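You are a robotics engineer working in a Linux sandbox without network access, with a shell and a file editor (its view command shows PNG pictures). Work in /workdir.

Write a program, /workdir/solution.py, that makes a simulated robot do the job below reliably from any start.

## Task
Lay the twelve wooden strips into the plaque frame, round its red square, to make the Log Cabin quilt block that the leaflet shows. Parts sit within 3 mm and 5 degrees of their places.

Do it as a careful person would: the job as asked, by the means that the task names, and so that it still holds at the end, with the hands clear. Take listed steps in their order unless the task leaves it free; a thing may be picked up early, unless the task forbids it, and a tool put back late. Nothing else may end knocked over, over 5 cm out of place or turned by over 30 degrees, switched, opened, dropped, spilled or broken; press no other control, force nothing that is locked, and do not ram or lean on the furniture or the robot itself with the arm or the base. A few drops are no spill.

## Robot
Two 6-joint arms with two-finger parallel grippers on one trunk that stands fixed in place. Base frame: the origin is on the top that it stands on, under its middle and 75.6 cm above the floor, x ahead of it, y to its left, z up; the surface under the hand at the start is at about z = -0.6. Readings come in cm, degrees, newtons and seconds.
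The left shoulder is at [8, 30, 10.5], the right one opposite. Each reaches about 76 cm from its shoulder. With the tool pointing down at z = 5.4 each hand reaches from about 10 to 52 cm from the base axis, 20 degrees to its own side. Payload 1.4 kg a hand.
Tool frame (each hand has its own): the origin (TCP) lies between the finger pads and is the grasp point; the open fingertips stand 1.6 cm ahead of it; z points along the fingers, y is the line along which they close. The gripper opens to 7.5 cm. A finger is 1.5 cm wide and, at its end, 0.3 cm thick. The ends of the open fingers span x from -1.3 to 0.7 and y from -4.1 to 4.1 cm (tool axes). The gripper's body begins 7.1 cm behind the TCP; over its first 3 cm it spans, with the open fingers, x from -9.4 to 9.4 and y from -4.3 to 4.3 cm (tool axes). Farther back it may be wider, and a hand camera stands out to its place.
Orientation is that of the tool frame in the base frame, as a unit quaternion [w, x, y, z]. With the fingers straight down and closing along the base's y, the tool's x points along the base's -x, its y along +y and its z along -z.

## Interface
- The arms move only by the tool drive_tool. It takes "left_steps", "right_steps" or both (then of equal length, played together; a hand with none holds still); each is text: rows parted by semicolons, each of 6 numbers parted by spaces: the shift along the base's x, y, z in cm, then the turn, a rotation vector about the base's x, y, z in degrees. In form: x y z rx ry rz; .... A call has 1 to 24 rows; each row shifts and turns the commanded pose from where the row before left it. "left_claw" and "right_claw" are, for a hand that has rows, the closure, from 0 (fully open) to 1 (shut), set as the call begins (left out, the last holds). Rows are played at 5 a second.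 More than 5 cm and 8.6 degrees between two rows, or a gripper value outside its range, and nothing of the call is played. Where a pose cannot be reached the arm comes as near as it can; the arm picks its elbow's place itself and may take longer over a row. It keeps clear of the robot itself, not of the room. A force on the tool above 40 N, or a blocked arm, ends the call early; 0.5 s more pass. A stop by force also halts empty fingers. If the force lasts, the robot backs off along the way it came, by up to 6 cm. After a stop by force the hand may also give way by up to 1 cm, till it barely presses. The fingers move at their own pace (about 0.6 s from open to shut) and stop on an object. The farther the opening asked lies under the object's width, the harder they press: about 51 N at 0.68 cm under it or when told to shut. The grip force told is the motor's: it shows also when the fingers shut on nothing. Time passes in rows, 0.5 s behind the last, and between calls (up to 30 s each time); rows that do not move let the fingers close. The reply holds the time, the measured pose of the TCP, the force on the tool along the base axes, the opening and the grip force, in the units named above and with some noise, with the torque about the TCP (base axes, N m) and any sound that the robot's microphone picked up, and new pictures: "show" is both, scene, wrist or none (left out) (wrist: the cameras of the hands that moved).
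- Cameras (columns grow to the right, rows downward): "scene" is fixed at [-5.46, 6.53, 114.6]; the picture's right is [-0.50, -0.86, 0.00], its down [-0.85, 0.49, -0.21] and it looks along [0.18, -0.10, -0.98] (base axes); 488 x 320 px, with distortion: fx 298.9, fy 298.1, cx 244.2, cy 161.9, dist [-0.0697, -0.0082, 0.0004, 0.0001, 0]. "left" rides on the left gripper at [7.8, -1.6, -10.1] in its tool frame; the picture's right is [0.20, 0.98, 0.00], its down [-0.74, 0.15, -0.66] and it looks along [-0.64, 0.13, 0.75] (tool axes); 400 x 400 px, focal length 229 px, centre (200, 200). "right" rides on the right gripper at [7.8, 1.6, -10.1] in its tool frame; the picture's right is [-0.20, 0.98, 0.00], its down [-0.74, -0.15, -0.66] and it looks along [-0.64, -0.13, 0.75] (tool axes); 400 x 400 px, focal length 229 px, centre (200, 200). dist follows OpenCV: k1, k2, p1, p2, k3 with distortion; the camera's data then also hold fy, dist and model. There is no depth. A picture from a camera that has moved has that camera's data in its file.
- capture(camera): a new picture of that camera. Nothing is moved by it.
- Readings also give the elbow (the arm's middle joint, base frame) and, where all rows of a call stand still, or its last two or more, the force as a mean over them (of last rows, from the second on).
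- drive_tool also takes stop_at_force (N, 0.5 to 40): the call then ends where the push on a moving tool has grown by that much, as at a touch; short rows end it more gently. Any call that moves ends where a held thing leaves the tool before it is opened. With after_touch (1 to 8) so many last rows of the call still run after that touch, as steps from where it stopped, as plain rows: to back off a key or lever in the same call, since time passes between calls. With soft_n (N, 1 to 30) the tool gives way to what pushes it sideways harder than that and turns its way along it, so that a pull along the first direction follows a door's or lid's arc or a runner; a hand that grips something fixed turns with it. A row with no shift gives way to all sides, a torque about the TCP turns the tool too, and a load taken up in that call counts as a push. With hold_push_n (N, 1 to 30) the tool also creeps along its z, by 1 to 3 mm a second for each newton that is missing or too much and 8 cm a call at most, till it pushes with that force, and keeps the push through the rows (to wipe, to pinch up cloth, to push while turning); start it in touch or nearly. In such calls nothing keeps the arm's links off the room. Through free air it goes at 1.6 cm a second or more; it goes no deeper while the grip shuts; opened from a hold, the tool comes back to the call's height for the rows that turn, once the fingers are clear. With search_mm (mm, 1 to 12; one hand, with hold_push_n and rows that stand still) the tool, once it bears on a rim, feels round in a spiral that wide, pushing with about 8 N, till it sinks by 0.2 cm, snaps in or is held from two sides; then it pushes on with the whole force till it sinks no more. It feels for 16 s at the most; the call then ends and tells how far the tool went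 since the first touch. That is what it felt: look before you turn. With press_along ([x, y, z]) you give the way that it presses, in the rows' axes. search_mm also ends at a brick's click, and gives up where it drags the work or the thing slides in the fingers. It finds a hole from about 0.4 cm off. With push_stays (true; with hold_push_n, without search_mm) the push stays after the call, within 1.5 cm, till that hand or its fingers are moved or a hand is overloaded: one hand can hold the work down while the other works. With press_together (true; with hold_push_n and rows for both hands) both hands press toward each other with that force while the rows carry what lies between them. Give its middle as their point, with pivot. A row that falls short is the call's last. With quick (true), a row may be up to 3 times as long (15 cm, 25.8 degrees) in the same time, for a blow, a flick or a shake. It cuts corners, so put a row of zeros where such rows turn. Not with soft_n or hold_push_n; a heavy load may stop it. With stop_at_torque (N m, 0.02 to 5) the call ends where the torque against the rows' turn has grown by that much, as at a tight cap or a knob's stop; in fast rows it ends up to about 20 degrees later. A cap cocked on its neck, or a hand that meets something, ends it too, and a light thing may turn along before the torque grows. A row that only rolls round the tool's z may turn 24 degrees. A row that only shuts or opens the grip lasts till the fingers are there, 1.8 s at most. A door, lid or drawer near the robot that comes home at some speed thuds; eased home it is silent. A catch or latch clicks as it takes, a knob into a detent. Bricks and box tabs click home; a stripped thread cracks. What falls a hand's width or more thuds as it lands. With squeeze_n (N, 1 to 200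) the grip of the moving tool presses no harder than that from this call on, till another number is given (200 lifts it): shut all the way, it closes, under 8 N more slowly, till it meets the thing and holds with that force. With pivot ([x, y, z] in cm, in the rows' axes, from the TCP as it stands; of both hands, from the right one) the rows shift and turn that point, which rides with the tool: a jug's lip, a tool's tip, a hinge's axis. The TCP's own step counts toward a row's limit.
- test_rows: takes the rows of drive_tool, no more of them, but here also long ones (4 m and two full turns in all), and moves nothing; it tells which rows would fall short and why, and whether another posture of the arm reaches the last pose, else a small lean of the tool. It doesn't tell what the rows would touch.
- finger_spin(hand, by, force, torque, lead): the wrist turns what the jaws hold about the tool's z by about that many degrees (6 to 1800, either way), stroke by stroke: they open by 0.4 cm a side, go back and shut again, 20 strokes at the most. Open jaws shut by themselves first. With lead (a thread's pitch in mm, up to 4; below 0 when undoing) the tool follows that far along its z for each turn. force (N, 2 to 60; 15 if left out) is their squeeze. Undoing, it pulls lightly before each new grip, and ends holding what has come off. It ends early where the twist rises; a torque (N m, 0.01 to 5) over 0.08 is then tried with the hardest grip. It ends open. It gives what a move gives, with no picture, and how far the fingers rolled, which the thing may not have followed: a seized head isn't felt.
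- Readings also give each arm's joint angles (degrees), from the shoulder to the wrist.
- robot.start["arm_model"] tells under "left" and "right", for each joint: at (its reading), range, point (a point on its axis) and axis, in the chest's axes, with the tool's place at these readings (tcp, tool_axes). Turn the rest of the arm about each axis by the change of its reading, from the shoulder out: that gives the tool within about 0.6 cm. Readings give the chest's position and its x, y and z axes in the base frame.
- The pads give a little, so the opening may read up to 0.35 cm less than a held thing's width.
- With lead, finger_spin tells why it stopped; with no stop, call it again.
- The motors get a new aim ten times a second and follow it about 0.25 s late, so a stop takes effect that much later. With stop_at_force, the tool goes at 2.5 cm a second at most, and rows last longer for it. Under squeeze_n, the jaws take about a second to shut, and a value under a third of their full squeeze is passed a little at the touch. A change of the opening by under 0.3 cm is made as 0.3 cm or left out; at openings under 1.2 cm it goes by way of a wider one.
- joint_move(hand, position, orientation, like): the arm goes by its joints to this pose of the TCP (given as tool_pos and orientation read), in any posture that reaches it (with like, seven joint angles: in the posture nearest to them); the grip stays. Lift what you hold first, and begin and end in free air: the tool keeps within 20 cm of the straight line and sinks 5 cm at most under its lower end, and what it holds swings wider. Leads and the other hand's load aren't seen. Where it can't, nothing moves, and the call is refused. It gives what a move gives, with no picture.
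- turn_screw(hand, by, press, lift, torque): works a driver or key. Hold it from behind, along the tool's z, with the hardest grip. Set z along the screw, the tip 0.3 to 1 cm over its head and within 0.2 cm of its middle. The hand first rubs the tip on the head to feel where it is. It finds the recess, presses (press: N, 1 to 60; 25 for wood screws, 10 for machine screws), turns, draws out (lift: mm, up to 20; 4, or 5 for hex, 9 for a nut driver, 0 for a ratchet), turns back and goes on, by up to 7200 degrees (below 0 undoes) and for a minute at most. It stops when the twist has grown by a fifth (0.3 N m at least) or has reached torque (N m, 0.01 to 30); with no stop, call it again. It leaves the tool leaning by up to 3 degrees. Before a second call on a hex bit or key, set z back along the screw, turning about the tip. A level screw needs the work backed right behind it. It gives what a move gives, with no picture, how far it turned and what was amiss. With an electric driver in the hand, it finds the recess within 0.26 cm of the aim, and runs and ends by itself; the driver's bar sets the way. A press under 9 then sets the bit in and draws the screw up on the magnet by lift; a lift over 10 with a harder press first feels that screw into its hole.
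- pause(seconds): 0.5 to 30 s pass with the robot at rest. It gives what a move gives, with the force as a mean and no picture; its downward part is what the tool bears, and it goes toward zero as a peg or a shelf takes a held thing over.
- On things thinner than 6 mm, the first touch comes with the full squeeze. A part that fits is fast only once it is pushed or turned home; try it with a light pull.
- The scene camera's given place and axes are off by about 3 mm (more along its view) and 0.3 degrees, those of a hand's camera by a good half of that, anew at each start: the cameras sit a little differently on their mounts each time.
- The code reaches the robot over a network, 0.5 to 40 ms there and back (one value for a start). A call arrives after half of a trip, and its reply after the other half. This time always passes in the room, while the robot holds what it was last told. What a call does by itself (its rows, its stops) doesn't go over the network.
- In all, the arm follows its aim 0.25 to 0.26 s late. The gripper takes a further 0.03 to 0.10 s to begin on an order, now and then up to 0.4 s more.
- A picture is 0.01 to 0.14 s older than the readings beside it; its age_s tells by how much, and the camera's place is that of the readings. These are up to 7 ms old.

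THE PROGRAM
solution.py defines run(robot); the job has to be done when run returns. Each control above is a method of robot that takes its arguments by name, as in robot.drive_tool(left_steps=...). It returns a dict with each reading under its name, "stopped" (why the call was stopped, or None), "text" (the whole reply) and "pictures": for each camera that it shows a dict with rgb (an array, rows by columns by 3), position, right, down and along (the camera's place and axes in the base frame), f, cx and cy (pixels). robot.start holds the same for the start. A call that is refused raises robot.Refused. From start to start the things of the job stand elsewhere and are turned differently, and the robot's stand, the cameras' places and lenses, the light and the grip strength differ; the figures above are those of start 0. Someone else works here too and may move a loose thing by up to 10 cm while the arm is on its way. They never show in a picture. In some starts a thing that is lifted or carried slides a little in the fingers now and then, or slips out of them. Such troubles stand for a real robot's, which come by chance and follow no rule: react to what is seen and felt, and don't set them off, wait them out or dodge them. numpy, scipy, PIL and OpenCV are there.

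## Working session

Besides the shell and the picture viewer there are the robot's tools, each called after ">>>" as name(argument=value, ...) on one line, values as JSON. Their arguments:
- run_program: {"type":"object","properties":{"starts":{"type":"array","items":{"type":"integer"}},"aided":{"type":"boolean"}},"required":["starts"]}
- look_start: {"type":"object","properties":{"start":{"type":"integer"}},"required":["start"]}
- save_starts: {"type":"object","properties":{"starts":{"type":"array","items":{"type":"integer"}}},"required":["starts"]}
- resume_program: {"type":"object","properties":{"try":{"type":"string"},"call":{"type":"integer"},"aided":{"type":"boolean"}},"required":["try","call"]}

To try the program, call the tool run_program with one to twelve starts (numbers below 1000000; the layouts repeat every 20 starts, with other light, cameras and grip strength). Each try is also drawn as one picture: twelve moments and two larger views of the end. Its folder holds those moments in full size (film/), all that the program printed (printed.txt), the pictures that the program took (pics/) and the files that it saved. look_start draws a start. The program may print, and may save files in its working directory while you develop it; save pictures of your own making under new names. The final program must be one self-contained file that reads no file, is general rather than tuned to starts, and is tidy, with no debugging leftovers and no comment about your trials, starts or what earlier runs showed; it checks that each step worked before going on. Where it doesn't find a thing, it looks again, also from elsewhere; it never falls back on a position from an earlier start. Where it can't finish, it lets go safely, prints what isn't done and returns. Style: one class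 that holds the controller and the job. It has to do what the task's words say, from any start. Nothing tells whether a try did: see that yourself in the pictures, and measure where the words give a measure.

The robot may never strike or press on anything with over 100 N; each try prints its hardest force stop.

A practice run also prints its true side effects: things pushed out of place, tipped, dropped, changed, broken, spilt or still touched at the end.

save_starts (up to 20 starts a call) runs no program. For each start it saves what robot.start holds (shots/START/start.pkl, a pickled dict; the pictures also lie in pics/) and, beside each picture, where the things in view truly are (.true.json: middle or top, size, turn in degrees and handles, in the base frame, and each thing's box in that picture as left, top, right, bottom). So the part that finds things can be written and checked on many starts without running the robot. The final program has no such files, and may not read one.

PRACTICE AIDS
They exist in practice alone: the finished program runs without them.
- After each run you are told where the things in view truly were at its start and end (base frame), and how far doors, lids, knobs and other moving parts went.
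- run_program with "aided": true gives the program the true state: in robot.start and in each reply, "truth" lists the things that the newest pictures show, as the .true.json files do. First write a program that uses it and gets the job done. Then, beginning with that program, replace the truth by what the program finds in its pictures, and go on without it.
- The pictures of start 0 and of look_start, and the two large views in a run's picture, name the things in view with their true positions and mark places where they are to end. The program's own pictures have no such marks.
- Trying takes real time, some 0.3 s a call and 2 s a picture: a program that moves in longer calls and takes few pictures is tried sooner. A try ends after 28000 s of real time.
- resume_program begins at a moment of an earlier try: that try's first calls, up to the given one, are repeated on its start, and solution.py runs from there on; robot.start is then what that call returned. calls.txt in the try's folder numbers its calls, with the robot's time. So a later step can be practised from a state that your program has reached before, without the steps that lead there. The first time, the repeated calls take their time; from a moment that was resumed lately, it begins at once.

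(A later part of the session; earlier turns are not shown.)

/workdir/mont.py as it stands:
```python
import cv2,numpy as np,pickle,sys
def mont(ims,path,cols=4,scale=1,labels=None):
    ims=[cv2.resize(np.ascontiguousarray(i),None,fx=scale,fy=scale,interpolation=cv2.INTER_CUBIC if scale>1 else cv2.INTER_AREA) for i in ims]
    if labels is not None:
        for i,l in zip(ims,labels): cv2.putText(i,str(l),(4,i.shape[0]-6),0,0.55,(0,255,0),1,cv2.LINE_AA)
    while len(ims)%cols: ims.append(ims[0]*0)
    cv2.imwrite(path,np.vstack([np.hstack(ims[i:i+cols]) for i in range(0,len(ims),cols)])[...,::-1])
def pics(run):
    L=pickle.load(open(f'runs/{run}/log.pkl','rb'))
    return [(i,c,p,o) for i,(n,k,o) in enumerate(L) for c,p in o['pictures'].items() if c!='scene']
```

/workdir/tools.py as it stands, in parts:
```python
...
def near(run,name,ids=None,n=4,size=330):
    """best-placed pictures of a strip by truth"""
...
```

```bash
cd /workdir && cat src/40_strips.py src/50_carry.py
```

```text
    # ------------------------------------------------------ finding strips

    @staticmethod
    def make_strip(name, cells, middle, outward):
        """A strip's shape, its place in the frame (own y outward) and what is known of it.

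        Its state is "lost", "loose" (pose in the base frame), the hand that has it
        (pose in the tool's frame) or "laid" (pose in the plaque's frame).
        """
        half = np.array([(cells - 1) * PITCH + WIDTH, WIDTH, THICK]) / 2
        colour = name.split()[1]
        place = shift(*PITCH * np.array(middle), FLOOR + THICK / 2) @ turn("z", heading(outward) - 90)
        twins = [turn("z", twist) @ turn("x", roll) for twist in range(0, 360, 180 if cells > 1 else 90) for roll in (0, 180)]
        rim_ends = [end for end in (-1, 1) if end * place[:3, 3] @ place[:3, 0] + half[0] > FRAME_INNER - 1]
        return SimpleNamespace(name=name, colour=colour, cells=cells, half=half, place=place, twins=twins, rim_ends=rim_ends,
                               ring=np.dot(middle, outward), edges=box_edges(half), boxes=[(np.eye(4), half)],
                               spacing=3, most=20, contrast={"cream": 0.0, "yellow": 0.3}.get(colour, 0.6),
                               state="lost", pose=None, origin=None, clues=[], steps=0, checked=False)

    def pose_of(self, strip):
        if strip.state in HANDS:
            return self.tool(strip.state) @ strip.pose
        return self.frame @ strip.pose if strip.state == "laid" else strip.pose

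    def lose(self, strip):
        """Notes that a strip is not where it was thought to be."""
        strip.pose, strip.state, strip.clues = self.pose_of(strip), "lost", []
        trace("LOST", strip.name, strip.pose[:3, 3], truth(strip.name))

    def strips_in(self, *states):
        return [strip for strip in self.strips if strip.state in states]

    def boxes(self, but=None):
        """The known strips and the parts of the frame."""
        strips = [strip for strip in self.strips if strip.state != "lost" and strip is not but]
        return ([(self.pose_of(strip), strip.half) for strip in strips]
                + [(self.frame @ place, half) for place, half in self.frame_model().boxes])

    def patches(self, view, colour):
        """Outlines in a view that may be strips of a colour."""
        coloured = self.tint(view, colour) > 0.5
        if colour != "cream":
            return self.blobs(view, coloured, 80)
        # Cream has the table's hue: it shows as a brighter patch with a sharp outline.
        found = [(np.percentile(view.sharp[outline[:, 1], outline[:, 0]], 30), outline)
                 for level in np.arange(np.log(262), np.log(60), -0.05)
                 for outline in self.blobs(view, coloured & (view.light > level), 80) if len(outline) < 500]
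        kept = []
        for sharpness, outline in sorted(found, key=lambda patch: -patch[0]):
            if sharpness > 0.008 and all(norm(outline.mean(axis=0) - other.mean(axis=0)) > 10 for other in kept):
                kept.append(outline)
        return kept

    def fit_strip(self, view, strip, guess, doubt, boxes=()):
        """Fits a strip near a guessed pose; merit tells, from 0 to 1, how well edges and colour agree."""
        fit = self.align(view, strip, guess, doubt, boxes)
        if fit is None:
            return SimpleNamespace(strip=strip, pose=guess, merit=0.0, share=0.0, count=0, ends=0)
        body = apply(fit.pose, list(product(np.linspace(-1, 1, 9) * (strip.half[0] - 0.4), (-0.6, 0, 0.6), [0])))
        body = body + (0, 0, 0.7)
        body = body[self.in_sight(view, body, boxes)]
        fill = sample(self.tint(view, strip.colour), self.project(view, body)).mean() if len(body) else 0.0
        # Each of the four sides that is in sight has to show by its upper or its lower edge.
        sides, flat = {}, np.arange(3) != abs(fit.pose[2, :3]).argmax()
        for edge in np.flatnonzero(np.bincount(fit.marks.edge) >= 3):
            side = tuple(np.sign(strip.edges[edge].sum(axis=0)) * flat)
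            if np.count_nonzero(side) == 1:
                sides[side] = max(sides.get(side, 0), fit.likeness[fit.marks.edge == edge].mean())
        weakest = min(sides.values(), default=0.0)
        lowest = apply(fit.pose, CORNERS * strip.half)[:, 2].min() - self.belief[2]
        fit.strip = strip
        fit.ends = sum(side[0] != 0 for side in sides)
        fit.merit = (fit.share * ramp(fill, 0.2, 0.8) * ramp(weakest, -0.6, 0.5)
                     * ramp(fit.count, -40, 35) * ramp(lowest, -3, -0.8))
        return fit

    def levelled(self, view, fit, boxes=()):
        """The fit of a strip as lying level, unless it shows clearly better as it leans."""
        axes = fit.pose[:3, :3]
        up = abs(axes[2]).argmax()
        spin = np.cross(axes[:, up] * np.sign(axes[2, up]), (0, 0, 1))
        level = stepped(fit.pose, np.r_[0, 0, 0, np.degrees(np.arcsin(norm(spin))) * spin / (norm(spin) + 1e-9)])
        flat = self.fit_strip(view, fit.strip, level, spread([0.25, 0.25, 0.25, 0.5, 0.5, 2]), boxes)
        return flat if flat.merit > fit.merit - 0.06 else fit

    def in_pattern(self, view, fit):
        """Tells whether a fit off the frame is hemmed in by colours, as the strips in the leaflet's print are."""
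        beside = fit.marks.pixels + 4 * fit.marks.normals
        coloured = sum(sample(self.tint(view, colour), beside) for colour in ("red", "orange", "yellow", "teal", "blue"))
        return not self.over_frame(fit.pose) and (coloured > 0.5)[fit.marks.outline].sum() > 0.5 * fit.marks.outline.sum()

    def sightings(self, view, strips):
        """Fits of these strips, wherever they lie in a view."""
        found = []
        taken = [(self.pose_of(strip), strip.half) for strip in self.strips_in("laid", *HANDS)]
        for colour in sorted({strip.colour for strip in strips}):
            for outline, base in product(self.patches(view, colour), (BOARD / 2, FLOOR + 0.2, TOP)):
                points = self.on_level(view, outline, self.belief[2] + base + THICK)
                middle, sides, angle = cv2.minAreaRect(points[:, :2].astype(np.float32))
                angle += 90 * (sides[1] > sides[0])
                centre = shift(*middle, self.belief[2] + base + THICK / 2)
                ray = centre[:3, 3] - view.camera[:3, 3]
                if not 1.0 < min(sides) < 7 or norm(ray[:2]) > -1.3 * ray[2] or (base > BOARD and not self.over_frame(centre)):
                    continue
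                fits = []
                for strip in self.strips:
                    if strip.colour != colour or not -2.5 < max(sides) - 2 * strip.half[0] < 3.5:
                        continue
                    for twist, roll in product({1: (0, 45, 90, 135), 2: (-15, 15)}.get(strip.cells, (0,)), (0, 90)):
                        level = centre @ turn("z", angle + twist)
                        doubt = spread([0.5, 0.5, 0.2, 12, 2 + 12 / strip.cells, 4 + 10 / strip.cells], level)
                        doubt[:3, :3] += np.outer(ray, ray) * (0.6 / ray[2]) ** 2
                        fits.append(self.fit_strip(view, strip, level @ turn("x", roll), doubt, taken))
                        fits[-1].merit *= 0.9 if roll else 1
                if fits:
                    best = max(fits, key=lambda fit: fit.merit)
                    if best.ends < 2 or self.in_pattern(view, best):
                        best.merit /= 2
                    found.append(best)
        return found

    def note(self, view, strips):
        """Collects sightings as clues; a strip is found where good ones from two places agree."""
        eye = view.camera[:3, 3]
        for fit in self.sightings(view, strips):
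            if fit.merit > 0.3 and min(norm(fit.pose[:2, 3] - arm.base) for arm in self.arms.values()) < 56:
                fit.strip.clues.append(SimpleNamespace(pose=fit.pose, spot=fit.pose[:2, 3], merit=fit.merit, eye=eye))
        for strip in strips:
            for clue in strip.clues:
                support = [other.merit for other in strip.clues
                           if norm(other.eye - clue.eye) > 3 and norm(other.spot - clue.spot) < 1.6]
                clue.weight = 0.52 * clue.merit + 0.48 * max(support, default=0)
            strip.clues.sort(key=lambda clue: -clue.weight)
            if strip.clues and strip.clues[0].weight > 0.72:
                strip.state, strip.pose = "loose", strip.clues[0].pose

    def map_ground(self, view):
        """Counts for each cell how often it shows as bare table, as bare board or as neither."""
        cells = np.insert(GRID, 2, self.belief[2] + BOARD / 2, axis=2).reshape(-1, 3)
        seen = self.in_sight(view, cells, self.boxes()) & (norm(cells - view.camera[:3, 3], axis=1) < 36)
        pixels = self.project(view, cells)
        table, board = (sample(self.tint(view, colour) * (view.sharp < 0.025), pixels) for colour in ("table", "board"))
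        votes = self.ground.reshape(-1, 3)
        votes[seen] = 0.7 * votes[seen] + np.c_[table, board, 0.7 * (1 - table - board)][seen]

    def sights(self):
        return [(hand, self.arms[hand].base + radius * turn("z", bearing)[:2, 0], roll)
                for hand, radius, roll, bearings in RINGS for bearing in bearings]

    def nearer_hand(self, point):
        return min(HANDS, key=lambda hand: norm(point - self.arms[hand].base))

    def scan(self, strips, hand, point, roll):
        self.travel(hand, self.outlook(hand, point, roll), gap=0)
        view = self.look(hand)
        self.note(view, strips)
        self.map_ground(view)

    def follow_up(self, strip, checked):
        """Looks from other sides at the likeliest place of a lost strip that isn't checked yet."""
        spot = next((clue.spot for clue in strip.clues if all(norm(clue.spot - other) > 3 for other in checked)), None)
        if spot is not None:
            checked.append(spot)
            for roll in (55, 0, -55):
                if strip.state == "lost":
                    self.scan([strip], self.nearer_hand(spot), spot, roll)

    def search(self, strip):
        """Looks for a strip round where it was, then everywhere, twice."""
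        sights, checked = self.sights(), []
        if strip.pose is not None:
            last = strip.pose[:2, 3]
            sights.sort(key=lambda sight: norm(sight[1] - last) > 20)
            sights[:0] = [(self.nearer_hand(last), last + step, 0) for step in ((2, 5), (2, -5), (-8, 0), (9, 0))]
        for twist, (hand, point, roll) in product((0, 30), sights):
            self.scan([strip], hand, point, roll + twist)
            self.follow_up(strip, checked)
            if strip.state == "loose":
                trace("found", strip.name, strip.pose[:3, 3], truth(strip.name))
                return True
        return False

    def track(self, view, strip, again=False):
        """Measures a loose strip from close by; again, it keeps its height and lean if they still fit."""
        boxes = self.boxes(but=strip)
        fit = again and self.fit_strip(view, strip, strip.pose, spread([0.3, 0.3, 0.05, 1, 0.5, 2], strip.pose), boxes)
        if not fit or fit.merit < 0.62:
            fit = self.fit_strip(view, strip, strip.pose, spread([0.5, 0.5, 0.3, 8, 1 + 8 / strip.cells, 4], strip.pose), boxes)
            if fit.merit < 0.8:
                others = [other for other in self.sightings(view, [strip]) if other.strip is strip and other.merit > 0.7]
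                fit = max([fit] + others, key=lambda other: other.merit)
            fit = self.levelled(view, fit, boxes)
        pose = min((fit.pose @ twin for twin in strip.twins), key=lambda twin: distance(twin, strip.pose))
        trace("track", strip.name, fit.share, fit.merit, fit.count, fit.ends, step_between(strip.pose, pose), fit.pose[:3, 3], np.degrees(np.arccos(abs(fit.pose[2, 2]))), truth(strip.name))
        if fit.merit < 0.5:
            self.lose(strip)
            return False
        strip.pose = pose
        return True

    def track_neighbours(self, view, strip):
        for other in self.strips:
            if other.state == "loose" and other is not strip and box_distance(strip.pose[:3, 3], other.pose, other.half) < 5:
                doubt = spread([0.5, 0.5, 0.3, 3, 2, 2], other.pose)
                fit = self.fit_strip(view, other, other.pose, doubt, self.boxes(but=other))
                if fit.merit > 0.6:
                    other.pose = fit.pose

    def track_held(self, view, strip, sizes=(0.15, 1, 4)):
        """Measures how a strip sits between the fingers; it has slid only if that fits clearly better."""
        best = None
        for size in sizes:
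            doubt = spread([0.25 * size, 0.02, 0.12 * size, 0.3, 1.5 * size, 0.15], view.tool)
            fit = self.fit_strip(view, strip, view.tool @ strip.pose, doubt)
            trace("held", strip.name, size, fit.merit, float(fit.share), fit.count, step_between(strip.pose, inv(view.tool) @ fit.pose), (inv(view.tool) @ fit.pose)[:3, 3], self.gap(view.hand))
            if best is None or fit.merit > best.merit + 0.15:
                best = fit
            if best.merit > 0.7:
                break
        if best.merit > 0.3:
            strip.pose = inv(view.tool) @ best.pose
        return best.merit > 0.3

    # ------------------------------------------- picking up and setting down

    def grips(self, strip, planned):
        """Ways to take a strip by its upper part; the best, or the one nearest a planned one, comes first."""
        margin = 3 if planned else 6
        pose = max((strip.pose @ twin for twin in strip.twins), key=lambda twin: max(twin[2, 1], twin[2, 2]))
        half = strip.half
        if pose[2, 1] > pose[2, 2]:
            pose, half = pose @ turn("x", -90), half[[0, 2, 1]]
        boxes = [box for box in self.boxes(but=strip) if box_distance(pose[:3, 3], *box) < half[0] + 6]
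        bite = BITE + 0.15 * (strip.colour == "cream")  # a pale strip blooms, so it seems higher than it is
        grips = []
        for quarter, pitch, lean, part in product(range(4), (0, 10, 20, 30, 40, -10, -20), (0, 12, -12), (0, 0.5, -0.5)):
            reach, width = half[quarter % 2] - WIDTH / 2, 2 * half[1 - quarter % 2]
            if width > 5 or (part and reach < 1):
                continue
            depth = bite - 0.3 * abs(np.sin(np.radians(pitch)))
            tool = (pose @ turn("z", 90 * quarter) @ shift(part * reach - max(0, reach - 5.5), 0, half[2] - depth)
                    @ turn("x", lean) @ turn("y", -pitch) @ shift(z=TIP) @ DOWN)
            hands = [hand for hand in HANDS if all(self.reaches(hand, raised(tool, height), margin) for height in (0, 2))]
            if not hands:
                continue
            fingers = apply(tool, np.vstack(self.fingers(FINGER, width)))
            free = min([2.0] + [box_distance(fingers, *box).min() for box in boxes])
            far_side = apply(tool, CORNERS * (9.4, 4.3, 0) - (0, 0, 7.1)) @ (1, 0, -0.5)
            cost = (abs(pitch) / 10 + abs(lean) / 3 + 3 * abs(part) + 3 * (width > WIDTH) + 10 * max(0, 0.9 - free)
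                    + 1.5 * (pitch < 10 and far_side.max() > 40))
            for hand in hands:
                room = min(self.room(hand, raised(tool, height), width) for height in (0, 3))
                relay = hand == "left" or abs(pitch) > 20
                change = min(2 * distance(planned.tool, tool), 4) + 5 * (hand != planned.hand) if planned else 0
                opening = width + 2 * np.clip(min(free, room) - 0.4, 0.4, 1.0)
                grips.append(SimpleNamespace(
                    hand=hand, tool=tool, width=width, opening=opening, wide=np.clip(width + 2 * room - 3, opening, FULL_GAP),
                    cost=cost + 4 * max(0, 1.5 - room) + 2.5 * relay + change))
        return sorted(grips, key=lambda grip: grip.cost)

    def vantage(self, strip, grip):
        """A pose over a grip from which the whole strip shows between the open fingers."""
        back = max(0, apply(inv(grip.tool) @ strip.pose, CORNERS * strip.half)[:, 0].max() - 4)
        aside = 3 * np.sign(self.arms[grip.hand].mount[1, 3]) * (grip.wide == FULL_GAP)
        poses = [raised(grip.tool, 5) @ shift(back * x, aside * y) for x, y in ((1, 1), (1, 0), (0.5, 0), (0, 0))]
        return next((pose for pose in poses if self.reaches(grip.hand, self.eased(grip.hand, pose), 2)
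                     and self.room(grip.hand, pose, grip.wide) > 1.5), poses[-1])

    def best_grip(self, strip, planned):
        grip = next((grip for grip in self.grips(strip, planned)[:60] if self.allowed(grip.hand, grip.tool)), None)
        trace("grip", strip.name, grip and grip.hand, grip and np.r_[grip.cost, grip.opening, grip.wide], grip and self.inverse(grip.hand, grip.tool))
        return grip

    def pick(self, strip):
        """Takes a loose strip. It is measured twice on the way down, and approached anew if the grip has to change."""
        grip, stage = None, 0
        for _ in range(12):
            planned, grip = grip, self.best_grip(strip, grip)
            if grip is None:
                break
            if planned is None or grip.hand != planned.hand or distance(planned.tool, grip.tool) > (4.0, 1.3)[stage]:
                stage = 0
                self.travel(grip.hand, self.vantage(strip, grip), gap=grip.wide)
            elif stage == 0:
                stage = 1
                self.move(grip.hand, [raised(grip.tool, 2.2)], pace=0.7, gap=grip.wide)
            else:
                self.close_on(strip, grip)
                return
            view = self.look(grip.hand)
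            if not self.track(view, strip, again=stage == 1):
                return
            self.track_neighbours(view, strip)
            self.map_ground(view)
        for hand in HANDS:
            self.rest(hand)
            self.arms[hand].refused.clear()
        self.lose(strip)

    def close_on(self, strip, grip):
        """Grips and lifts a strip; one that slides down in the fingers is put back."""
        hand, strip.origin = grip.hand, strip.pose
        self.move(hand, [raised(grip.tool, 1.4)], pace=0.45, gap=grip.opening)
        if self.settle(hand, grip.tool, 0.15):
            self.set_gap(hand, 0)
            trace("closed", strip.name, self.gap(hand), step_between(grip.tool, self.tool(hand)), self.reading[hand + "_wrist_force"])
            if -0.45 < self.gap(hand) - grip.width < 0.5:
                held = inv(self.tool(hand)) @ strip.pose
                across = held[:3, abs(held[1, :3]).argmax()]
                squared = np.degrees(np.cross(across * np.sign(across[1]), (0, 1, 0)))
                strip.state, strip.pose, strip.clues = hand, stepped(held, np.r_[0, -held[1, 3], 0, squared]), []
            else:
                self.set_gap(hand, grip.opening)
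        if strip.state != hand:
            self.arms[hand].refused.append(grip.tool)
        self.move(hand, [raised(self.tool(hand), 3)], pace=1.0)
        if strip.state == hand and self.still_held(strip):
            depth = strip.pose[2, 3]
            self.track_held(self.look(hand), strip, (1, 4))
            if strip.pose[2, 3] > depth + 0.35:
                trace("put back", strip.name)
                self.put(strip, strip.origin)

    def still_held(self, strip):
        """Tells whether a strip is still between the fingers, and notes it as lost if not."""
        if self.gap(strip.state) < 1.0:
            self.lose(strip)
        return strip.state in HANDS

    def spots(self, strip):
        """Poses on bare, level ground with room round them for a strip; the best comes first."""
        cells = np.insert(GRID, 2, self.belief[2] + 1.4, axis=2)
        clear = np.min([box_distance(cells, *box) for box in self.boxes(but=strip)], axis=0) > 0.6
        clear &= self.ground.max(axis=2) > 0.3
        spots = []
        for kind, height in enumerate((0.0, BOARD)):
            bare = np.pad((clear & (self.ground.argmax(axis=2) == kind))[1:-1, 1:-1], 1)
            room = cv2.distanceTransform(bare.astype(np.uint8), cv2.DIST_L2, 5)
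            middles = GRID[room > 1.9]
            if not len(middles):
                continue
            far = norm(middles - self.arms["right"].base, axis=1)
            way = norm(middles - self.tool(strip.state)[:2, 3], axis=1) + norm(middles - self.frame[:2, 3], axis=1)
            for angle in range(0, 360, 15):
                line = np.outer(np.linspace(-1, 1, 7) * (strip.half[0] - WIDTH / 2), turn("z", angle)[:2, 0])
                least = sample(room, (middles[:, None] + line - GRID[0, 0])[..., ::-1]).min(axis=1)
                costs = 0.03 * way + 0.15 * np.maximum(0, far - 38) - np.minimum(least, 4.0)
                spots += [(cost, *middle, self.belief[2] + height, angle)
                          for cost, middle in zip(costs[least > 1.9], middles[least > 1.9])]
        return (shift(x, y, z) @ turn("z", angle) for _, x, y, z, angle in sorted(spots))

    def drop_off(self, strip):
        """Where to let go of a held strip so that it lies flat for the right hand, or else where it came from."""
        hand = strip.state
        held = min((strip.pose @ twin for twin in strip.twins), key=lambda twin: min(twin[2, 1], twin[2, 2]))
        # A strip that was taken on its side is let go well past its tipping point.
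        rolls = (40, 140) if held[2, 1] < held[2, 2] else (0,)
        for spot, roll in ((spot, roll) for spot in self.spots(strip) for roll in rolls):
            pose = spot @ turn("x", roll)
            tool = raised(pose, abs(pose[2, :3]) @ strip.half) @ inv(held)
            if not (self.reaches(hand, tool) and self.reaches(hand, raised(tool, 4)) and self.room(hand, tool) > 2):
                continue
            retakes = [spot @ turn("z", twist) @ shift(z=THICK - BITE) @ turn("y", -pitch) @ shift(z=TIP) @ DOWN
                       for twist, pitch in product((0, 180), (0, 10, 20))]
            if (any(self.reaches("right", raised(retake, 5), 10) and self.room("right", retake) > 3 for retake in retakes)
                    and self.allowed(hand, tool)):
                return tool @ strip.pose
        return min((strip.origin @ twin for twin in strip.twins),
                   key=lambda twin: abs(self.inverse(hand, twin @ inv(strip.pose))[3:]).sum())

    def set_down(self, strip):
        """Puts a held strip on a bare place, to be taken afresh by the right hand."""
        hand = strip.state
        for _ in range(4):
            lying = self.drop_off(strip)
            goal = lying @ inv(strip.pose)
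            trace("set down", strip.name, goal[:3, 3], self.inverse(hand, goal))
            arrived = self.travel(hand, raised(goal, 3.5))
            if not self.still_held(strip):
                return
            self.track_held(self.look(hand), strip)
            if arrived and self.reaches(hand, lying @ inv(strip.pose), 1):
                self.put(strip, lying)
                return
            self.arms[hand].refused.append(goal)

    def put(self, strip, lying):
        hand = strip.state
        self.move(hand, [lying @ inv(strip.pose)], pace=0.8)
        if self.still_held(strip):
            trace("let go", step_between(lying, self.pose_of(strip)), self.reading[hand + "_wrist_force"])
            strip.state, strip.pose = "loose", self.pose_of(strip)
            self.let_go(hand)

    def let_go(self, hand):
        """Eases the squeeze, so that the pads don't flick the strip, then opens and draws back."""
        self.set_gap(hand, 0, squeeze_n=3)
        self.set_gap(hand, self.gap(hand) + 1.1)
        self.settle(hand, self.tool(hand) @ shift(z=-2.8), 0.6, squeeze_n=200)
```

```bash
cd /workdir && cat src/60_lay.py src/90_job.py chaos.py harness.py T
```

```text
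    # --------------------------------------------------------------- laying

    def seat(self, strip, along, out, lift, dip=0.0, cant=0.0):
        """The tool pose that holds a strip so far along, out from and over its place.

        With dip its far end is lower; with cant its outer side is.
        """
        heel = shift(0, -WIDTH / 2, -THICK / 2)
        return (self.frame @ strip.place @ shift(along, out, lift) @ turn("y", dip)
                @ heel @ turn("x", -cant) @ inv(heel) @ inv(strip.pose))

    def offset(self, strip):
        """The step from a strip's place to the strip, in the place's axes."""
        off = inv(self.frame @ strip.place) @ self.pose_of(strip)
        return step_between(np.eye(4), max((off @ twin for twin in strip.twins), key=np.trace))

    def bite(self, strip):
        """How far the fingertips reach below the top of a held strip."""
        tips = np.vstack(self.fingers(FINGER, self.gap(strip.state)))
        return THICK / 2 - apply(inv(strip.pose), tips)[:, 2].min()

    def watch(self, strip):
        """Measures the frame and the held strip in one picture."""
        if not self.still_held(strip):
            return False
        view = self.look("right")
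        return self.track_held(view, strip) and self.see_frame(view) is not None

    def hover(self, strip):
        """Brings a held strip over its place; tells whether it is held well enough to be laid."""
        for _ in range(4):
            held, choices = strip.pose, []
            for twin in strip.twins:
                strip.pose = held @ twin
                tool = self.seat(strip, 0, 0, 1)
                eased = self.eased("right", tool)
                if tool[2, 2] < -0.88 and self.reaches("right", eased, 2) and distance(tool, eased) < 0.9:
                    strain = abs(self.joints_for("right", tool)[5]) + 200 * distance(tool, eased)
                    choices.append((strain + 60 * max(0, 1.5 - self.room("right", tool)), strip.pose))
            strip.pose = min(choices, key=lambda choice: choice[0], default=(0, held))[1]
            if not choices:
                return False
            goal = self.seat(strip, 0, 1, 3)
            arrived = self.travel("right", goal)
            if not self.watch(strip):
                if strip.state == "lost" or not self.find_frame() or not self.still_held(strip):
                    return False
            elif arrived and distance(goal, self.seat(strip, 0, 1, 3)) < 1.3:
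                trace("hover", strip.name, "bite", self.bite(strip), self.offset(strip))
                return self.bite(strip) < DEEPEST_BITE
        return False

    def lay(self, strip):
        """Slides a hovering strip sideways against the block and lets it down there.

        The fingers hold only its upper part, so they pass over its neighbours, and the
        slide closes the block's joints on that side.
        """
        # An end that meets the rim keeps off it. Where both do, one is dipped and slid up to the rim.
        boxed_in = len(strip.rim_ends) == 2
        along = -0.5 if boxed_in else -0.2 * sum(strip.rim_ends)
        tight = (WIDTH - PITCH) * strip.ring
        lift = max(self.bite(strip), RIM - FLOOR if strip.ring == 3 else 0) + 0.3
        if not self.settle("right", self.seat(strip, along, 0.8, lift), 0.12):
            return False
        for _ in range(4):
            if not self.move("right", [self.seat(strip, along, tight - 0.1, lift)], pace=0.25) or not self.watch(strip):
                return False
            off = self.offset(strip)
            trace("slid", strip.name, off, self.reading["right_wrist_force"])
            if norm(off[:2] - (along, 0)) > 1.2 or abs(off[2] - lift) > 0.5 or self.bite(strip) > DEEPEST_BITE + 0.1:
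                return False
            if off[1] + abs(np.radians(off[5])) * strip.half[0] < tight + 0.12 and abs(off[0] - along) < 0.15:
                break
        # Next to the rim, the strip is canted so that its outer edge is inside before it is let go.
        out, cant = (off[1], 7) if strip.ring == 3 else (off[1] + 0.15, 0)
        lift = self.bite(strip) + 0.05
        if boxed_in:
            self.settle("right", self.seat(strip, along, out, lift, dip=2.5), 0.15)
            self.move("right", [self.seat(strip, 0.35, out, lift, dip=2.5)], pace=0.2)
            along = self.offset(strip)[0] + 0.05
        self.move("right", [self.seat(strip, along, out, lift, cant=cant)], pace=0.2)
        for _ in range(2):
            excess = self.tool("right")[2, 3] - self.seat(strip, along, out, lift, cant=cant)[2, 3]
            if excess > 0.1:
                self.move("right", [raised(self.tool("right"), -excess)], pace=0.2)
        if not self.still_held(strip):
            return False
        trace("release", strip.name, 1, 1, self.gap("right"), self.offset(strip), self.reading["right_wrist_force"], lift)
        strip.state, strip.pose = "laid", strip.place
        self.let_go("right")
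        return True

    def track_laid(self, view, strip):
        """Measures a laid strip by its top face; tells whether it shows, lying level or not."""
        boxes, off = self.boxes(but=strip), self.offset(strip)
        face = SimpleNamespace(**{**vars(strip), "edges": strip.edges[(strip.edges[..., 2] > 0).all(axis=1)], "contrast": 0.0})
        level = self.frame @ strip.place @ shift(*off[:2]) @ turn("z", off[5])
        fit = self.fit_strip(view, face, level, spread([0.3, 0.3, 0.03, 0.2, 0.15, 1 + 6 / strip.cells], level), boxes)
        trace("laid", strip.name, fit.merit, fit.share, fit.count, fit.ends, step_between(np.eye(4), inv(self.frame @ strip.place) @ fit.pose), "free []", truth(strip.name))
        if fit.merit < 0.65:
            doubt = spread([0.5, 0.5, 0.3, 10, 14 / strip.cells, 2 + 8 / strip.cells], level)
            guesses = [level @ shift(0, 0.2, 0.3), self.frame @ strip.place @ shift(0, 0, 0.5) @ turn("x", 90)]
            free = max((self.fit_strip(view, strip, guess, doubt, boxes) for guess in guesses), key=lambda fit: fit.merit)
            trace("  free", free.merit, step_between(np.eye(4), inv(self.frame @ strip.place) @ free.pose))
            fit = free if free.merit > fit.merit + 0.15 else fit
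        if fit.merit > 0.25:
            strip.pose = inv(self.frame) @ fit.pose
        return fit.merit > 0.25

    def viewpoints(self, strip):
        """Poses that look obliquely across a strip's place, so that a part that rides high seems shifted."""
        for twist, side in product((0, 25, -25, 50, -50, 75, -75), (90, -90)):
            pose = self.frame @ strip.place @ turn("z", side + twist) @ shift(0, 0, THICK / 2 + 5.5) @ DOWN
            if self.reaches("right", pose) and self.room("right", pose) > 1.5 and self.allowed("right", pose):
                yield pose

    def inspect(self, strip):
        """Looks at a laid strip, from up to three sides; tells whether it is there."""
        for pose in islice(self.viewpoints(strip), 3):
            self.travel("right", pose, gap=0)
            view = self.look("right")
            if self.see_frame(view) is None:
                self.find_frame()
            elif self.track_laid(view, strip):
                return True
        self.lose(strip)
        return False

    def remedies(self, strip):
        """The pushes, as point and way in its place's axes, that a laid strip needs; the likeliest comes first."""
        off = self.offset(strip)
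        swing, slant = np.radians(off[[5, 4]]) * strip.half[0]
        high = apply(strip.pose, CORNERS * strip.half)[:, 2].max() > TOP + 0.35
        ends = np.array([-1, 1])
        astray = abs(off[1] + 0.07 + ends * swing)
        along = np.clip(swing / 0.3, -1, 1) * (strip.half[0] - 1) * 0.6
        pushes = []
        if high or astray.max() > 0.29:
            pushes.append(((along, WIDTH / 2 + (WIDTH - PITCH) * strip.ring - 0.1), (0, -1)))
            end = ends[(astray - ends * slant).argmax()]
            if end in strip.rim_ends:
                pushes.insert(int(astray.min() > 0.29), ((end * (strip.half[0] - 0.2), 0), (-end, 0)))
        if abs(off[0]) > 0.3 and (len(pushes) < 2 or np.sign(off[0]) != end):
            end = np.sign(off[0])
            pushes.insert(int(astray.max() > abs(off[0])), ((end * strip.half[0], off[1]), (-end, 0)))
        return [(np.array([*point, 0]), np.array([*way, 0])) for point, way in pushes]

    def nudge(self, strip, point, way):
        """Pushes a laid strip with the back of the shut fingers till they are at a point."""
        place = self.frame @ strip.place
        corners = apply(inv(strip.place) @ strip.pose, CORNERS * strip.half)
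        run_up = max(0.3, ((point - corners) @ way).max()) + 0.6
        tips = point - 0.35 * way + (0, 0, RIM + 0.3 - FLOOR - THICK / 2)
        poses = [place @ shift(*tips) @ turn("z", heading(way) + twist) @ turn("y", -pitch) @ shift(z=TIP) @ DOWN
                 for pitch in (0, 15) for twist in (90, -90)]
        goal = next((pose for pose in poses if self.reaches("right", pose, 3) and self.room("right", pose, 0) > 0.5), None)
        trace("NUDGE", strip.name, point, way, run_up, goal is not None)
        if goal is None:
            return
        start = shift(*-run_up * place[:3, :3] @ way) @ goal
        if self.travel("right", raised(start, 2.5), gap=0) and self.settle("right", start, 0.15):
            for _ in range(2):
                self.move("right", [goal], pace=0.25)
        self.move("right", [start, raised(start, 2.5)], pace=1.0)

    def near_place(self, strip, aside=2.0, above=1.2, degrees=30):
        off = self.offset(strip)
        return norm(off[:2]) < aside and off[2] < above and abs(off[3:]).max() < degrees

    def tidy(self, strip):
        """Checks a laid strip and pushes it home if need be; one that is beyond that becomes loose again."""
        for attempt in range(5):
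            if not self.inspect(strip):
                return
            if not (self.near_place(strip) if attempt < 4 else self.near_place(strip, 0.7, 0.25, 10)):
                strip.state, strip.pose = "loose", self.pose_of(strip)
                return
            pushes = self.remedies(strip)
            if not pushes or attempt == 4:
                break
            self.nudge(strip, *pushes[attempt % len(pushes)])
        strip.checked = True

    # -------------------------------------------------------------- the job

    def deliver(self, strip):
        """Lays a held strip or puts it aside. After trouble on the frame, the block is checked anew."""
        trouble = self.over_frame(strip.origin)
        if strip.state == "right" and not trouble:
            trouble = self.hover(strip) and not self.lay(strip)
        if strip.state in HANDS and self.still_held(strip):
            self.set_down(strip)
        if trouble and strip.state == "loose":
            for outer in self.strips_in("laid")[-4:]:
                outer.checked = False

    def advance(self, strip):
        """Takes the next step with a strip, whatever state it is in; tells whether to go on."""
        trace("STEP", strip.name, strip.state)
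        if strip.state == "lost":
            if not self.search(strip):
                return False
            if self.near_place(strip):
                strip.state, strip.pose = "laid", inv(self.frame) @ strip.pose
        elif strip.state == "loose":
            self.pick(strip)
        elif strip.state == "laid":
            self.tidy(strip)
        elif self.still_held(strip):
            self.deliver(strip)
        strip.steps += 1
        return strip.steps < 40

    def survey(self):
        for sight in self.sights():
            self.scan(self.strips, *sight)
        for strip in self.strips:
            self.follow_up(strip, [])
            trace("survey", strip.name, strip.state, strip.clues and strip.clues[0].weight, strip.clues and strip.clues[0].pose[:3, 3], truth(strip.name))

    def assemble(self):
        """Lays the strips in the leaflet's order; returns those that are not in their places."""
        if not self.calibrate():
            print("The frame was not found.")
            return self.strips
        self.survey()
        while unchecked := [strip for strip in self.strips if not strip.checked]:
            if not self.advance(unchecked[0]):
                return unchecked
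        # A last look at the whole block.
        return [strip for strip in self.strips if not self.inspect(strip) or self.remedies(strip)]

    def clear_hands(self):
        for strip in self.strips_in(*HANDS):
            self.set_down(strip)
        for hand in HANDS:
            self.rest(hand)

    def work(self):
        try:
            undone = self.assemble()
        except self.robot.Refused as refusal:
            print("The robot refused a move:", refusal)
            undone = [strip for strip in self.strips if strip.state != "laid"]
        self.clear_hands()
        if undone:
            print("Not done:", ", ".join(strip.name for strip in undone))
        else:
            print("All twelve strips are in their places.")


def run(robot):
    LogCabin(robot).work()

_rng=np.random.default_rng()
_deliver=LogCabin.deliver
_done=set()
def _drop_first(j,s):
    if s.state=='right' and s.name not in _done and not j.over_frame(s.origin):
        _done.add(s.name)
        if _rng.random()<.6:
            for _ in range(50):
                goal=j.frame@shift(*_rng.uniform(-9,9,2),CRUISE)@turn('z',_rng.uniform(-80,80))@DOWN
                if j.reaches('right',goal) and j.room('right',goal)>3: break
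            j.travel('right',goal); j.set_gap('right',3.4); j.set_gap('right',0); trace('TESTDROP',s.name,truth(s.name)); j.still_held(s)
            return
    _deliver(j,s)
LogCabin.deliver=_drop_first


import pickle as _pk, time as _tm, copy as _cp
class _Proxy:
    def __init__(s, r):
        s._r=r; s.start=r.start; s.Refused=r.Refused; s.log=[]; s.job=None; s.npic=0; s.ncall=0; s.truth={}; s._add('start',{},r.start)
    def _add(s,n,k,o):
        o=dict(o); o['pictures']={c:{a:b for a,b in p.items() if a!='rgb'} for c,p in o.get('pictures',{}).items()}
        if n!='start': s.npic+=len(o['pictures']); s.ncall+=1
        for t in o.get('truth',[]): s.truth[t['name']]=t
        st=None
        if s.job is not None and n=='capture':
            st=_cp.deepcopy({a:b for a,b in vars(s.job).items() if a not in('robot','reading','views','ground','mosaic')})
        s.log.append((n,k,o,st))
    def __getattr__(s,n):
        f=getattr(s._r,n)
        def g(**k):
            o=f(**k); s._add(n,k,o)
            if n=='drive_tool':
                odd={a:b for a,b in o.items() if not(a.startswith(('left_','right_','chest','time','text','pictures','truth')) or 'allow' in a or b is None)}
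                if odd: trace('  !!',odd)
            return o
        return g
_TR=[]; _P=[None]
def trace(*a):
    p=_P[0]
    f=lambda x: np.array2string(x,precision=2,suppress_small=True,max_line_width=300) if isinstance(x,np.ndarray) else ('%.2f'%x if isinstance(x,(float,np.floating)) else str(x))
    line=' '.join(f(x) for x in a)
    if p is None: print(line); return
    _TR.append(f'[c{p.ncall} p{p.npic-1}] '+line)
def truth(name):
    t=_P[0] and (_P[0].truth.get(name) or _P[0].truth.get(name+' strip'))
    return f"<{t['centre']} y{t['yaw']} t{t['tilt']}>" if t else ''
def run(robot):
    p=_P[0]=_Proxy(robot); t0=_tm.time(); c0=_tm.process_time()
    try:
        p.job=LogCabin(p); p.job.work()
    finally:
        trace('real',_tm.time()-t0,'cpu',_tm.process_time()-c0)
        _pk.dump(p.log,open('log.pkl','wb')); open('trace.txt','w').write('\n'.join(_TR)+'\n')
#!/bin/bash
# T run pattern skip n width
grep -v "settle\|frame right\|frame left" runs/$1/trace.txt | sed -n "/STEP $2/,\$p" | tail -n +${3:-1} | head -${4:-12} | sed 's/  */ /g' | cut -c1-${5:-190}
```

```bash
cd /workdir && for s in 63 72 73; do echo "== $s"; grep -n "TESTDROP\|LOST\|found\|STEP" runs/014_start$s/trace.txt | tail -14 | sed 's/  */ /g' | cut -c1-170; done; ls runs/014_start72; cat tools.py replay.py
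```

```text
== 63
366:[c584 p178] STEP short blue loose
379:[c599 p181] STEP short blue right
386:[c606 p182] STEP short teal laid
389:[c609 p183] STEP long teal laid
392:[c612 p184] STEP short yellow laid
395:[c615 p185] STEP long yellow laid
398:[c618 p186] STEP short blue loose
407:[c630 p189] STEP short blue right
421:[c644 p192] STEP short blue laid
424:[c647 p193] STEP long blue loose
433:[c659 p196] STEP long blue right
434:[c662 p196] TESTDROP long blue <[31.2, -14.8, 3.9] y87.0 t90>
435:[c662 p196] LOST long blue [ 30.98 -14.71 6.1 ] <[31.2, -14.8, 3.9] y87.0 t90>
436:[c662 p196] STEP long blue lost
== 72
272:[c410 p115] STEP short yellow right
277:[c417 p116] STEP short cream laid
280:[c421 p117] STEP long cream laid
283:[c424 p118] STEP short teal laid
286:[c427 p119] STEP long teal laid
289:[c430 p120] STEP short yellow loose
298:[c442 p123] STEP short yellow right
313:[c454 p126] STEP short yellow laid
316:[c457 p127] STEP long yellow loose
329:[c473 p130] STEP long yellow loose
338:[c485 p133] STEP long yellow right
339:[c488 p133] TESTDROP long yellow <[33.8, -24.4, 2.8] y-76.0 t90>
340:[c488 p133] LOST long yellow [ 33.63 -22.79 5.26] <[33.8, -24.4, 2.8] y-76.0 t90>
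341:[c488 p133] STEP long yellow lost
== 73
133:[c237 p77] STEP short teal loose
142:[c249 p80] STEP short teal right
152:[c258 p82] STEP short teal laid
155:[c261 p83] STEP long teal loose
164:[c273 p86] STEP long teal right
179:[c284 p89] STEP long teal laid
182:[c287 p90] STEP short yellow loose
192:[c300 p93] STEP short yellow right
204:[c309 p95] STEP short yellow laid
207:[c312 p96] STEP long yellow loose
216:[c324 p99] STEP long yellow right
217:[c327 p99] TESTDROP long yellow <[27.3, -16.9, 3.9] y35.0 t17>
218:[c327 p99] LOST long yellow [ 28.22 -17.31 5.77] <[27.3, -16.9, 3.9] y35.0 t17>
219:[c327 p99] STEP long yellow lost
calls.txt
film
film.png
log.pkl
pics
printed.txt
solution.py
trace.txt
import pickle,glob,cv2,numpy as np,os,importlib,sys
from mont import mont
from types import SimpleNamespace
np.set_printoptions(precision=2,suppress=True,linewidth=200)
def load(run):
    d=run if os.path.isdir(run) else glob.glob(f'/workdir/runs/{run}')[0]
    L=pickle.load(open(d+'/log.pkl','rb'))
    files={c:sorted(glob.glob(f'{d}/pics/*_{c}.png'),key=lambda f:int(os.path.basename(f).split('_')[0])) for c in('left','right','scene')}
    for n,k,o,st in L:
        for c,p in o['pictures'].items():
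            f=files[c].pop(0); p['file']=f; p['rgb']=cv2.imread(f)[...,::-1].copy()
    return L
def shots(L):
    """(hand, capture reply, last reading, state, truth)"""
    out=[]; last=L[0][2]; T={}
    for n,k,o,st in L:
        for t in o.get('truth',[]): T.setdefault(t['name'],t)
    for n,k,o,st in L:
        if 'left_tool_pos' in o: last=o
        T=dict(T); T.update({t['name']:t for t in o.get('truth',[])})
        if n=='capture': out.append(SimpleNamespace(hand=k['camera'],reply=o,reading=last,state=st,truth=T,pic=o['pictures'][k['camera']],rgb=o['pictures'][k['camera']]['rgb']))
    return out
def job_for(L):
    import dev
    j=dev.LogCabin(SimpleNamespace(start=L[0][2])); return j
def view_of(j,s,restore=False):
    import copy
    if restore: vars(j).update(copy.deepcopy(s.state))
    j.reading=s.reading; j.robot=SimpleNamespace(capture=lambda camera:s.reply); return j.look(s.hand)
def draw(j,v,fits,scale=2,mask=True):
    im=cv2.resize(v.rgb.clip(0,255).astype(np.uint8),None,fx=scale,fy=scale,interpolation=cv2.INTER_CUBIC)
    if mask:
        cs=cv2.findContours(cv2.resize(1-v.hidden,None,fx=scale,fy=scale,interpolation=0),cv2.RETR_LIST,cv2.CHAIN_APPROX_NONE)[0]; cv2.drawContours(im,cs,-1,(0,255,255),1)
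    for f in fits:
        if f is None: continue
        for u,l in zip(f.marks.pixels,f.likeness): cv2.circle(im,tuple(((u+.5)*scale-.5).round().astype(int).tolist()),1,(0,255,0) if l>.5 else (255,0,0),-1)
    return im
SURVEY=[0,22,5,26,8,29,10,14,15,36,17,39]
def crop_fit(j,v,poses,half,size=400,pad=.75):
    import dev
    E=[j.project(v,dev.apply(P,dev.box_edges(half))) for P in poses]; px=E[0].reshape(-1,2)
    c=(px.min(0)+px.max(0))/2; h=max(np.ptp(px,axis=0).max()*pad,30); k=size/2/h
    o=cv2.warpAffine((255*(v.rgb/255)**.7).astype(np.uint8),np.array([[k,0,size/2-k*c[0]],[0,k,size/2-k*c[1]]]),(size,size),flags=cv2.INTER_CUBIC)
    for e,col in zip(E,[(255,0,0),(255,255,0),(255,0,255)]):
        for a,b in (e-c)*k+size/2:
            for t in np.linspace(0,1,int(np.linalg.norm(a-b)/12)+2): cv2.circle(o,tuple((a+t*(b-a)).round().astype(int).tolist()),1,col,-1)
    return o
def after(run,ids,name,size=400):
    """crops of pictures with the strip's pose as estimated right after them"""
    import dev,copy
    L=load(run); S=shots(L); j=job_for(L); out=[]
    for i in ids:
        v=view_of(j,S[i],True); s=[x for x in j.strips if x.name==name][0]
        if s.state=='loose': j.track(v,s)
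        elif s.state in dev.HANDS: j.track_held(v,s)
        elif s.state=='laid': j.see_frame(v); s.pose=np.linalg.inv(j.frame)@j.track_laid(v,s).pose
        out.append(crop_fit(j,v,[j.pose_of(s)],s.half,size))
    return out
def show_fit(j,v,f,size=330,pad=.62):
    px=f.marks.pixels; c=(px.min(0)+px.max(0))/2; h=max(np.ptp(px,axis=0).max()*pad,30); k=size/2/h
    M=np.array([[k,0,size/2-k*c[0]],[0,k,size/2-k*c[1]]])
    o=cv2.warpAffine((255*(v.rgb/255)**.8).astype(np.uint8),M,(size,size),flags=cv2.INTER_CUBIC)
    t=cv2.warpAffine(np.repeat((j.tint(v,f.strip.colour)*200).astype(np.uint8)[...,None],3,2),M,(size,size))
    for im in(o,t):
        for u,l in zip((px-c)*k+size/2,f.likeness): cv2.circle(im,tuple(u.round().astype(int).tolist()),1,(0,255,0) if l>.5 else (255,0,0),-1)
    return np.vstack([o,t])
def near(run,name,ids=None,n=4,size=330):
    """best-placed pictures of a strip by truth"""
    import dev; from replay import restore
    L=load(run); S=shots(L); j=job_for(L); R=[]
    for i in ids or range(10,len(S)):
        t=S[i].truth.get(name+' strip')
        if not t: continue
        v=restore(j,S[i]); c=np.array([t['centre']]); u=j.project(v,c)[0]
        if ids or j.in_sight(v,c)[0]: R.append((np.linalg.norm(c-v.camera[:3,3]),i,v,u))
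    if not ids: R=sorted(R,key=lambda r:r[0])[:n]
    out=[]
    for d,i,v,u in R:
        im=v.rgb.astype(np.uint8).copy(); cv2.circle(im,tuple(u.astype(int).tolist()),3,(255,0,0),1); cv2.putText(im,f'{run[9:]}/{i}',(5,390),0,.6,(255,255,0),2); out.append(cv2.resize(im,(size,size),interpolation=cv2.INTER_AREA))
    return out
from tools import *; import dev,re,copy,sys
from dev import *
from multiprocessing import Pool
def restore(j,s):
    st=copy.deepcopy(s.state); old=st.pop('strips'); arms=st.pop('arms'); vars(j).update(st)
    for h in arms: j.arms[h].mount_error=arms[h].mount_error
    for a,b in zip(j.strips,old): a.state,a.pose,a.clues=b.state,b.pose,b.clues
    return view_of(j,s)
def true_pose(t): return shift(*t['centre'])@turn('z',t['yaw'])
def one(d):
    cv2.setNumThreads(1); dev.trace=lambda *a:None
    L=load(d); S=shots(L); j=job_for(L); R=[]; seen=set(); fits=[]
    orig=j.fit_strip
    def spy(*a,**k): fits.append(orig(*a,**k)); return fits[-1]
    j.fit_strip=spy; cnt={}
    for l in open(d+'/trace.txt'):
        m=re.match(r'\[c\d+ p(\d+)\] (track|held|laid) (\w+ \w+)',l)
        if not m or m.groups() in seen or m[2] not in sys.argv[2]: continue
        seen.add(m.groups()); i=int(m[1]); cnt[m[2],m[3]]=cnt.get((m[2],m[3]),0)+1
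        if cnt[m[2],m[3]]>8: continue
        v=restore(j,S[i]); s=[x for x in j.strips if x.name==m[3]][0]; t=S[i].truth.get(s.name+' strip'); fits.clear(); r=dict(run=d[5:],i=i,kind=m[2],name=s.name,tt=t and t['tilt'])
        before=s.pose
        if m[2]=='track':
            r['ok']=j.track(v,s); r['tilt']=np.degrees(np.arccos(abs(s.pose[2,2]))); r['e']=step_between(before,s.pose)
        elif m[2]=='held':
            r['ok']=j.track_held(v,s,(1,)); r['e']=step_between(before,s.pose); r['pose']=s.pose; r['first']=l.split()[5]=='1'
        else:
            if j.see_frame(v) is None: print('no frame',d,i); continue
            r['ok']=j.track_laid(v,s); r['e']=j.offset(s)
            if t:
                T=S[i].truth['plaque frame']; F=shift(*T['centre'][:2],T['foot_top_z'][0])@turn('z',wrap(T['yaw'],90))
                r['true']=(inv(F@s.place)@true_pose(t))[:3,3]
        f=min(fits,key=lambda f:norm(f.pose[:3,3]-(v.tool@s.pose if s.state in HANDS else j.pose_of(s))[:3,3])) if s.state!='lost' else max(fits,key=lambda f:f.merit)
        r.update(merit=f.merit,share=f.share,im=show_fit(j,v,f,270)[:270] if f.count else np.zeros((270,270,3),np.uint8)); R.append(r)
    return R
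if __name__=='__main__':
    R=sum(Pool(2).map(one,sorted(glob.glob('runs/'+sys.argv[1]))),[]); pickle.dump(R,open('rep.pkl','wb'))
    for k in('track','held','laid'):
        r=[x for x in R if x['kind']==k]
        if not r: continue
        print(k,len(r),'fail',sum(not x['ok'] for x in r),'merit',np.percentile([x['merit'] for x in r],[0,2,5,10,25,50]),'|e| p50/90/100',*np.percentile([abs(x['e']) for x in r],[50,90,100],axis=0))
        if k=='track': print([(x['run'],x['i'],x['name'],x['tt'],round(x['tilt'])) for x in r if x['tt'] is not None and abs(x['tilt']-x['tt'])>5])
        if k=='held':
            D=[]
            for x in r:
                if x['first']: ref=x['pose']
                else: D.append(abs(min((step_between(ref,x['pose']@turn('z',a)@turn('x',b)) for a in(0,90,180,270) for b in(0,180)),key=norm)))
            print(' vs first',*np.percentile(D,[50,90,98],axis=0))
```

```bash
cd /workdir && export OMP_NUM_THREADS=1 OPENBLAS_NUM_THREADS=1 && python3 mk.py dbg && python3 mk.py && cat > q.py <<'E'
from tools import *; import dev; from replay import restore
ims=[]
for run,name,ids in (('014_start63','long blue',[197,198,199,200]),('014_start72','long yellow',[134,135,136,137]),('014_start73','long yellow',[100,101,102,103])):
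    ims.append(np.hstack(near(run,name,ids,size=380)))
cv2.imwrite('v/a.png',np.vstack(ims)[...,::-1])
E
python3 q.py; cat mk.py
```

```text
import glob,sys,re
s=''.join(open(f).read() for f in sorted(glob.glob('/workdir/src/*.py')))
open('/workdir/dev.py','w').write(s+open('/workdir/harness.py').read())
if len(sys.argv)>1: s+=open('/workdir/harness.py').read()
else: s=''.join(l for l in s.splitlines(True) if not re.match(r'\s*trace\(',l))
open('/workdir/solution.py','w').write(s)
```

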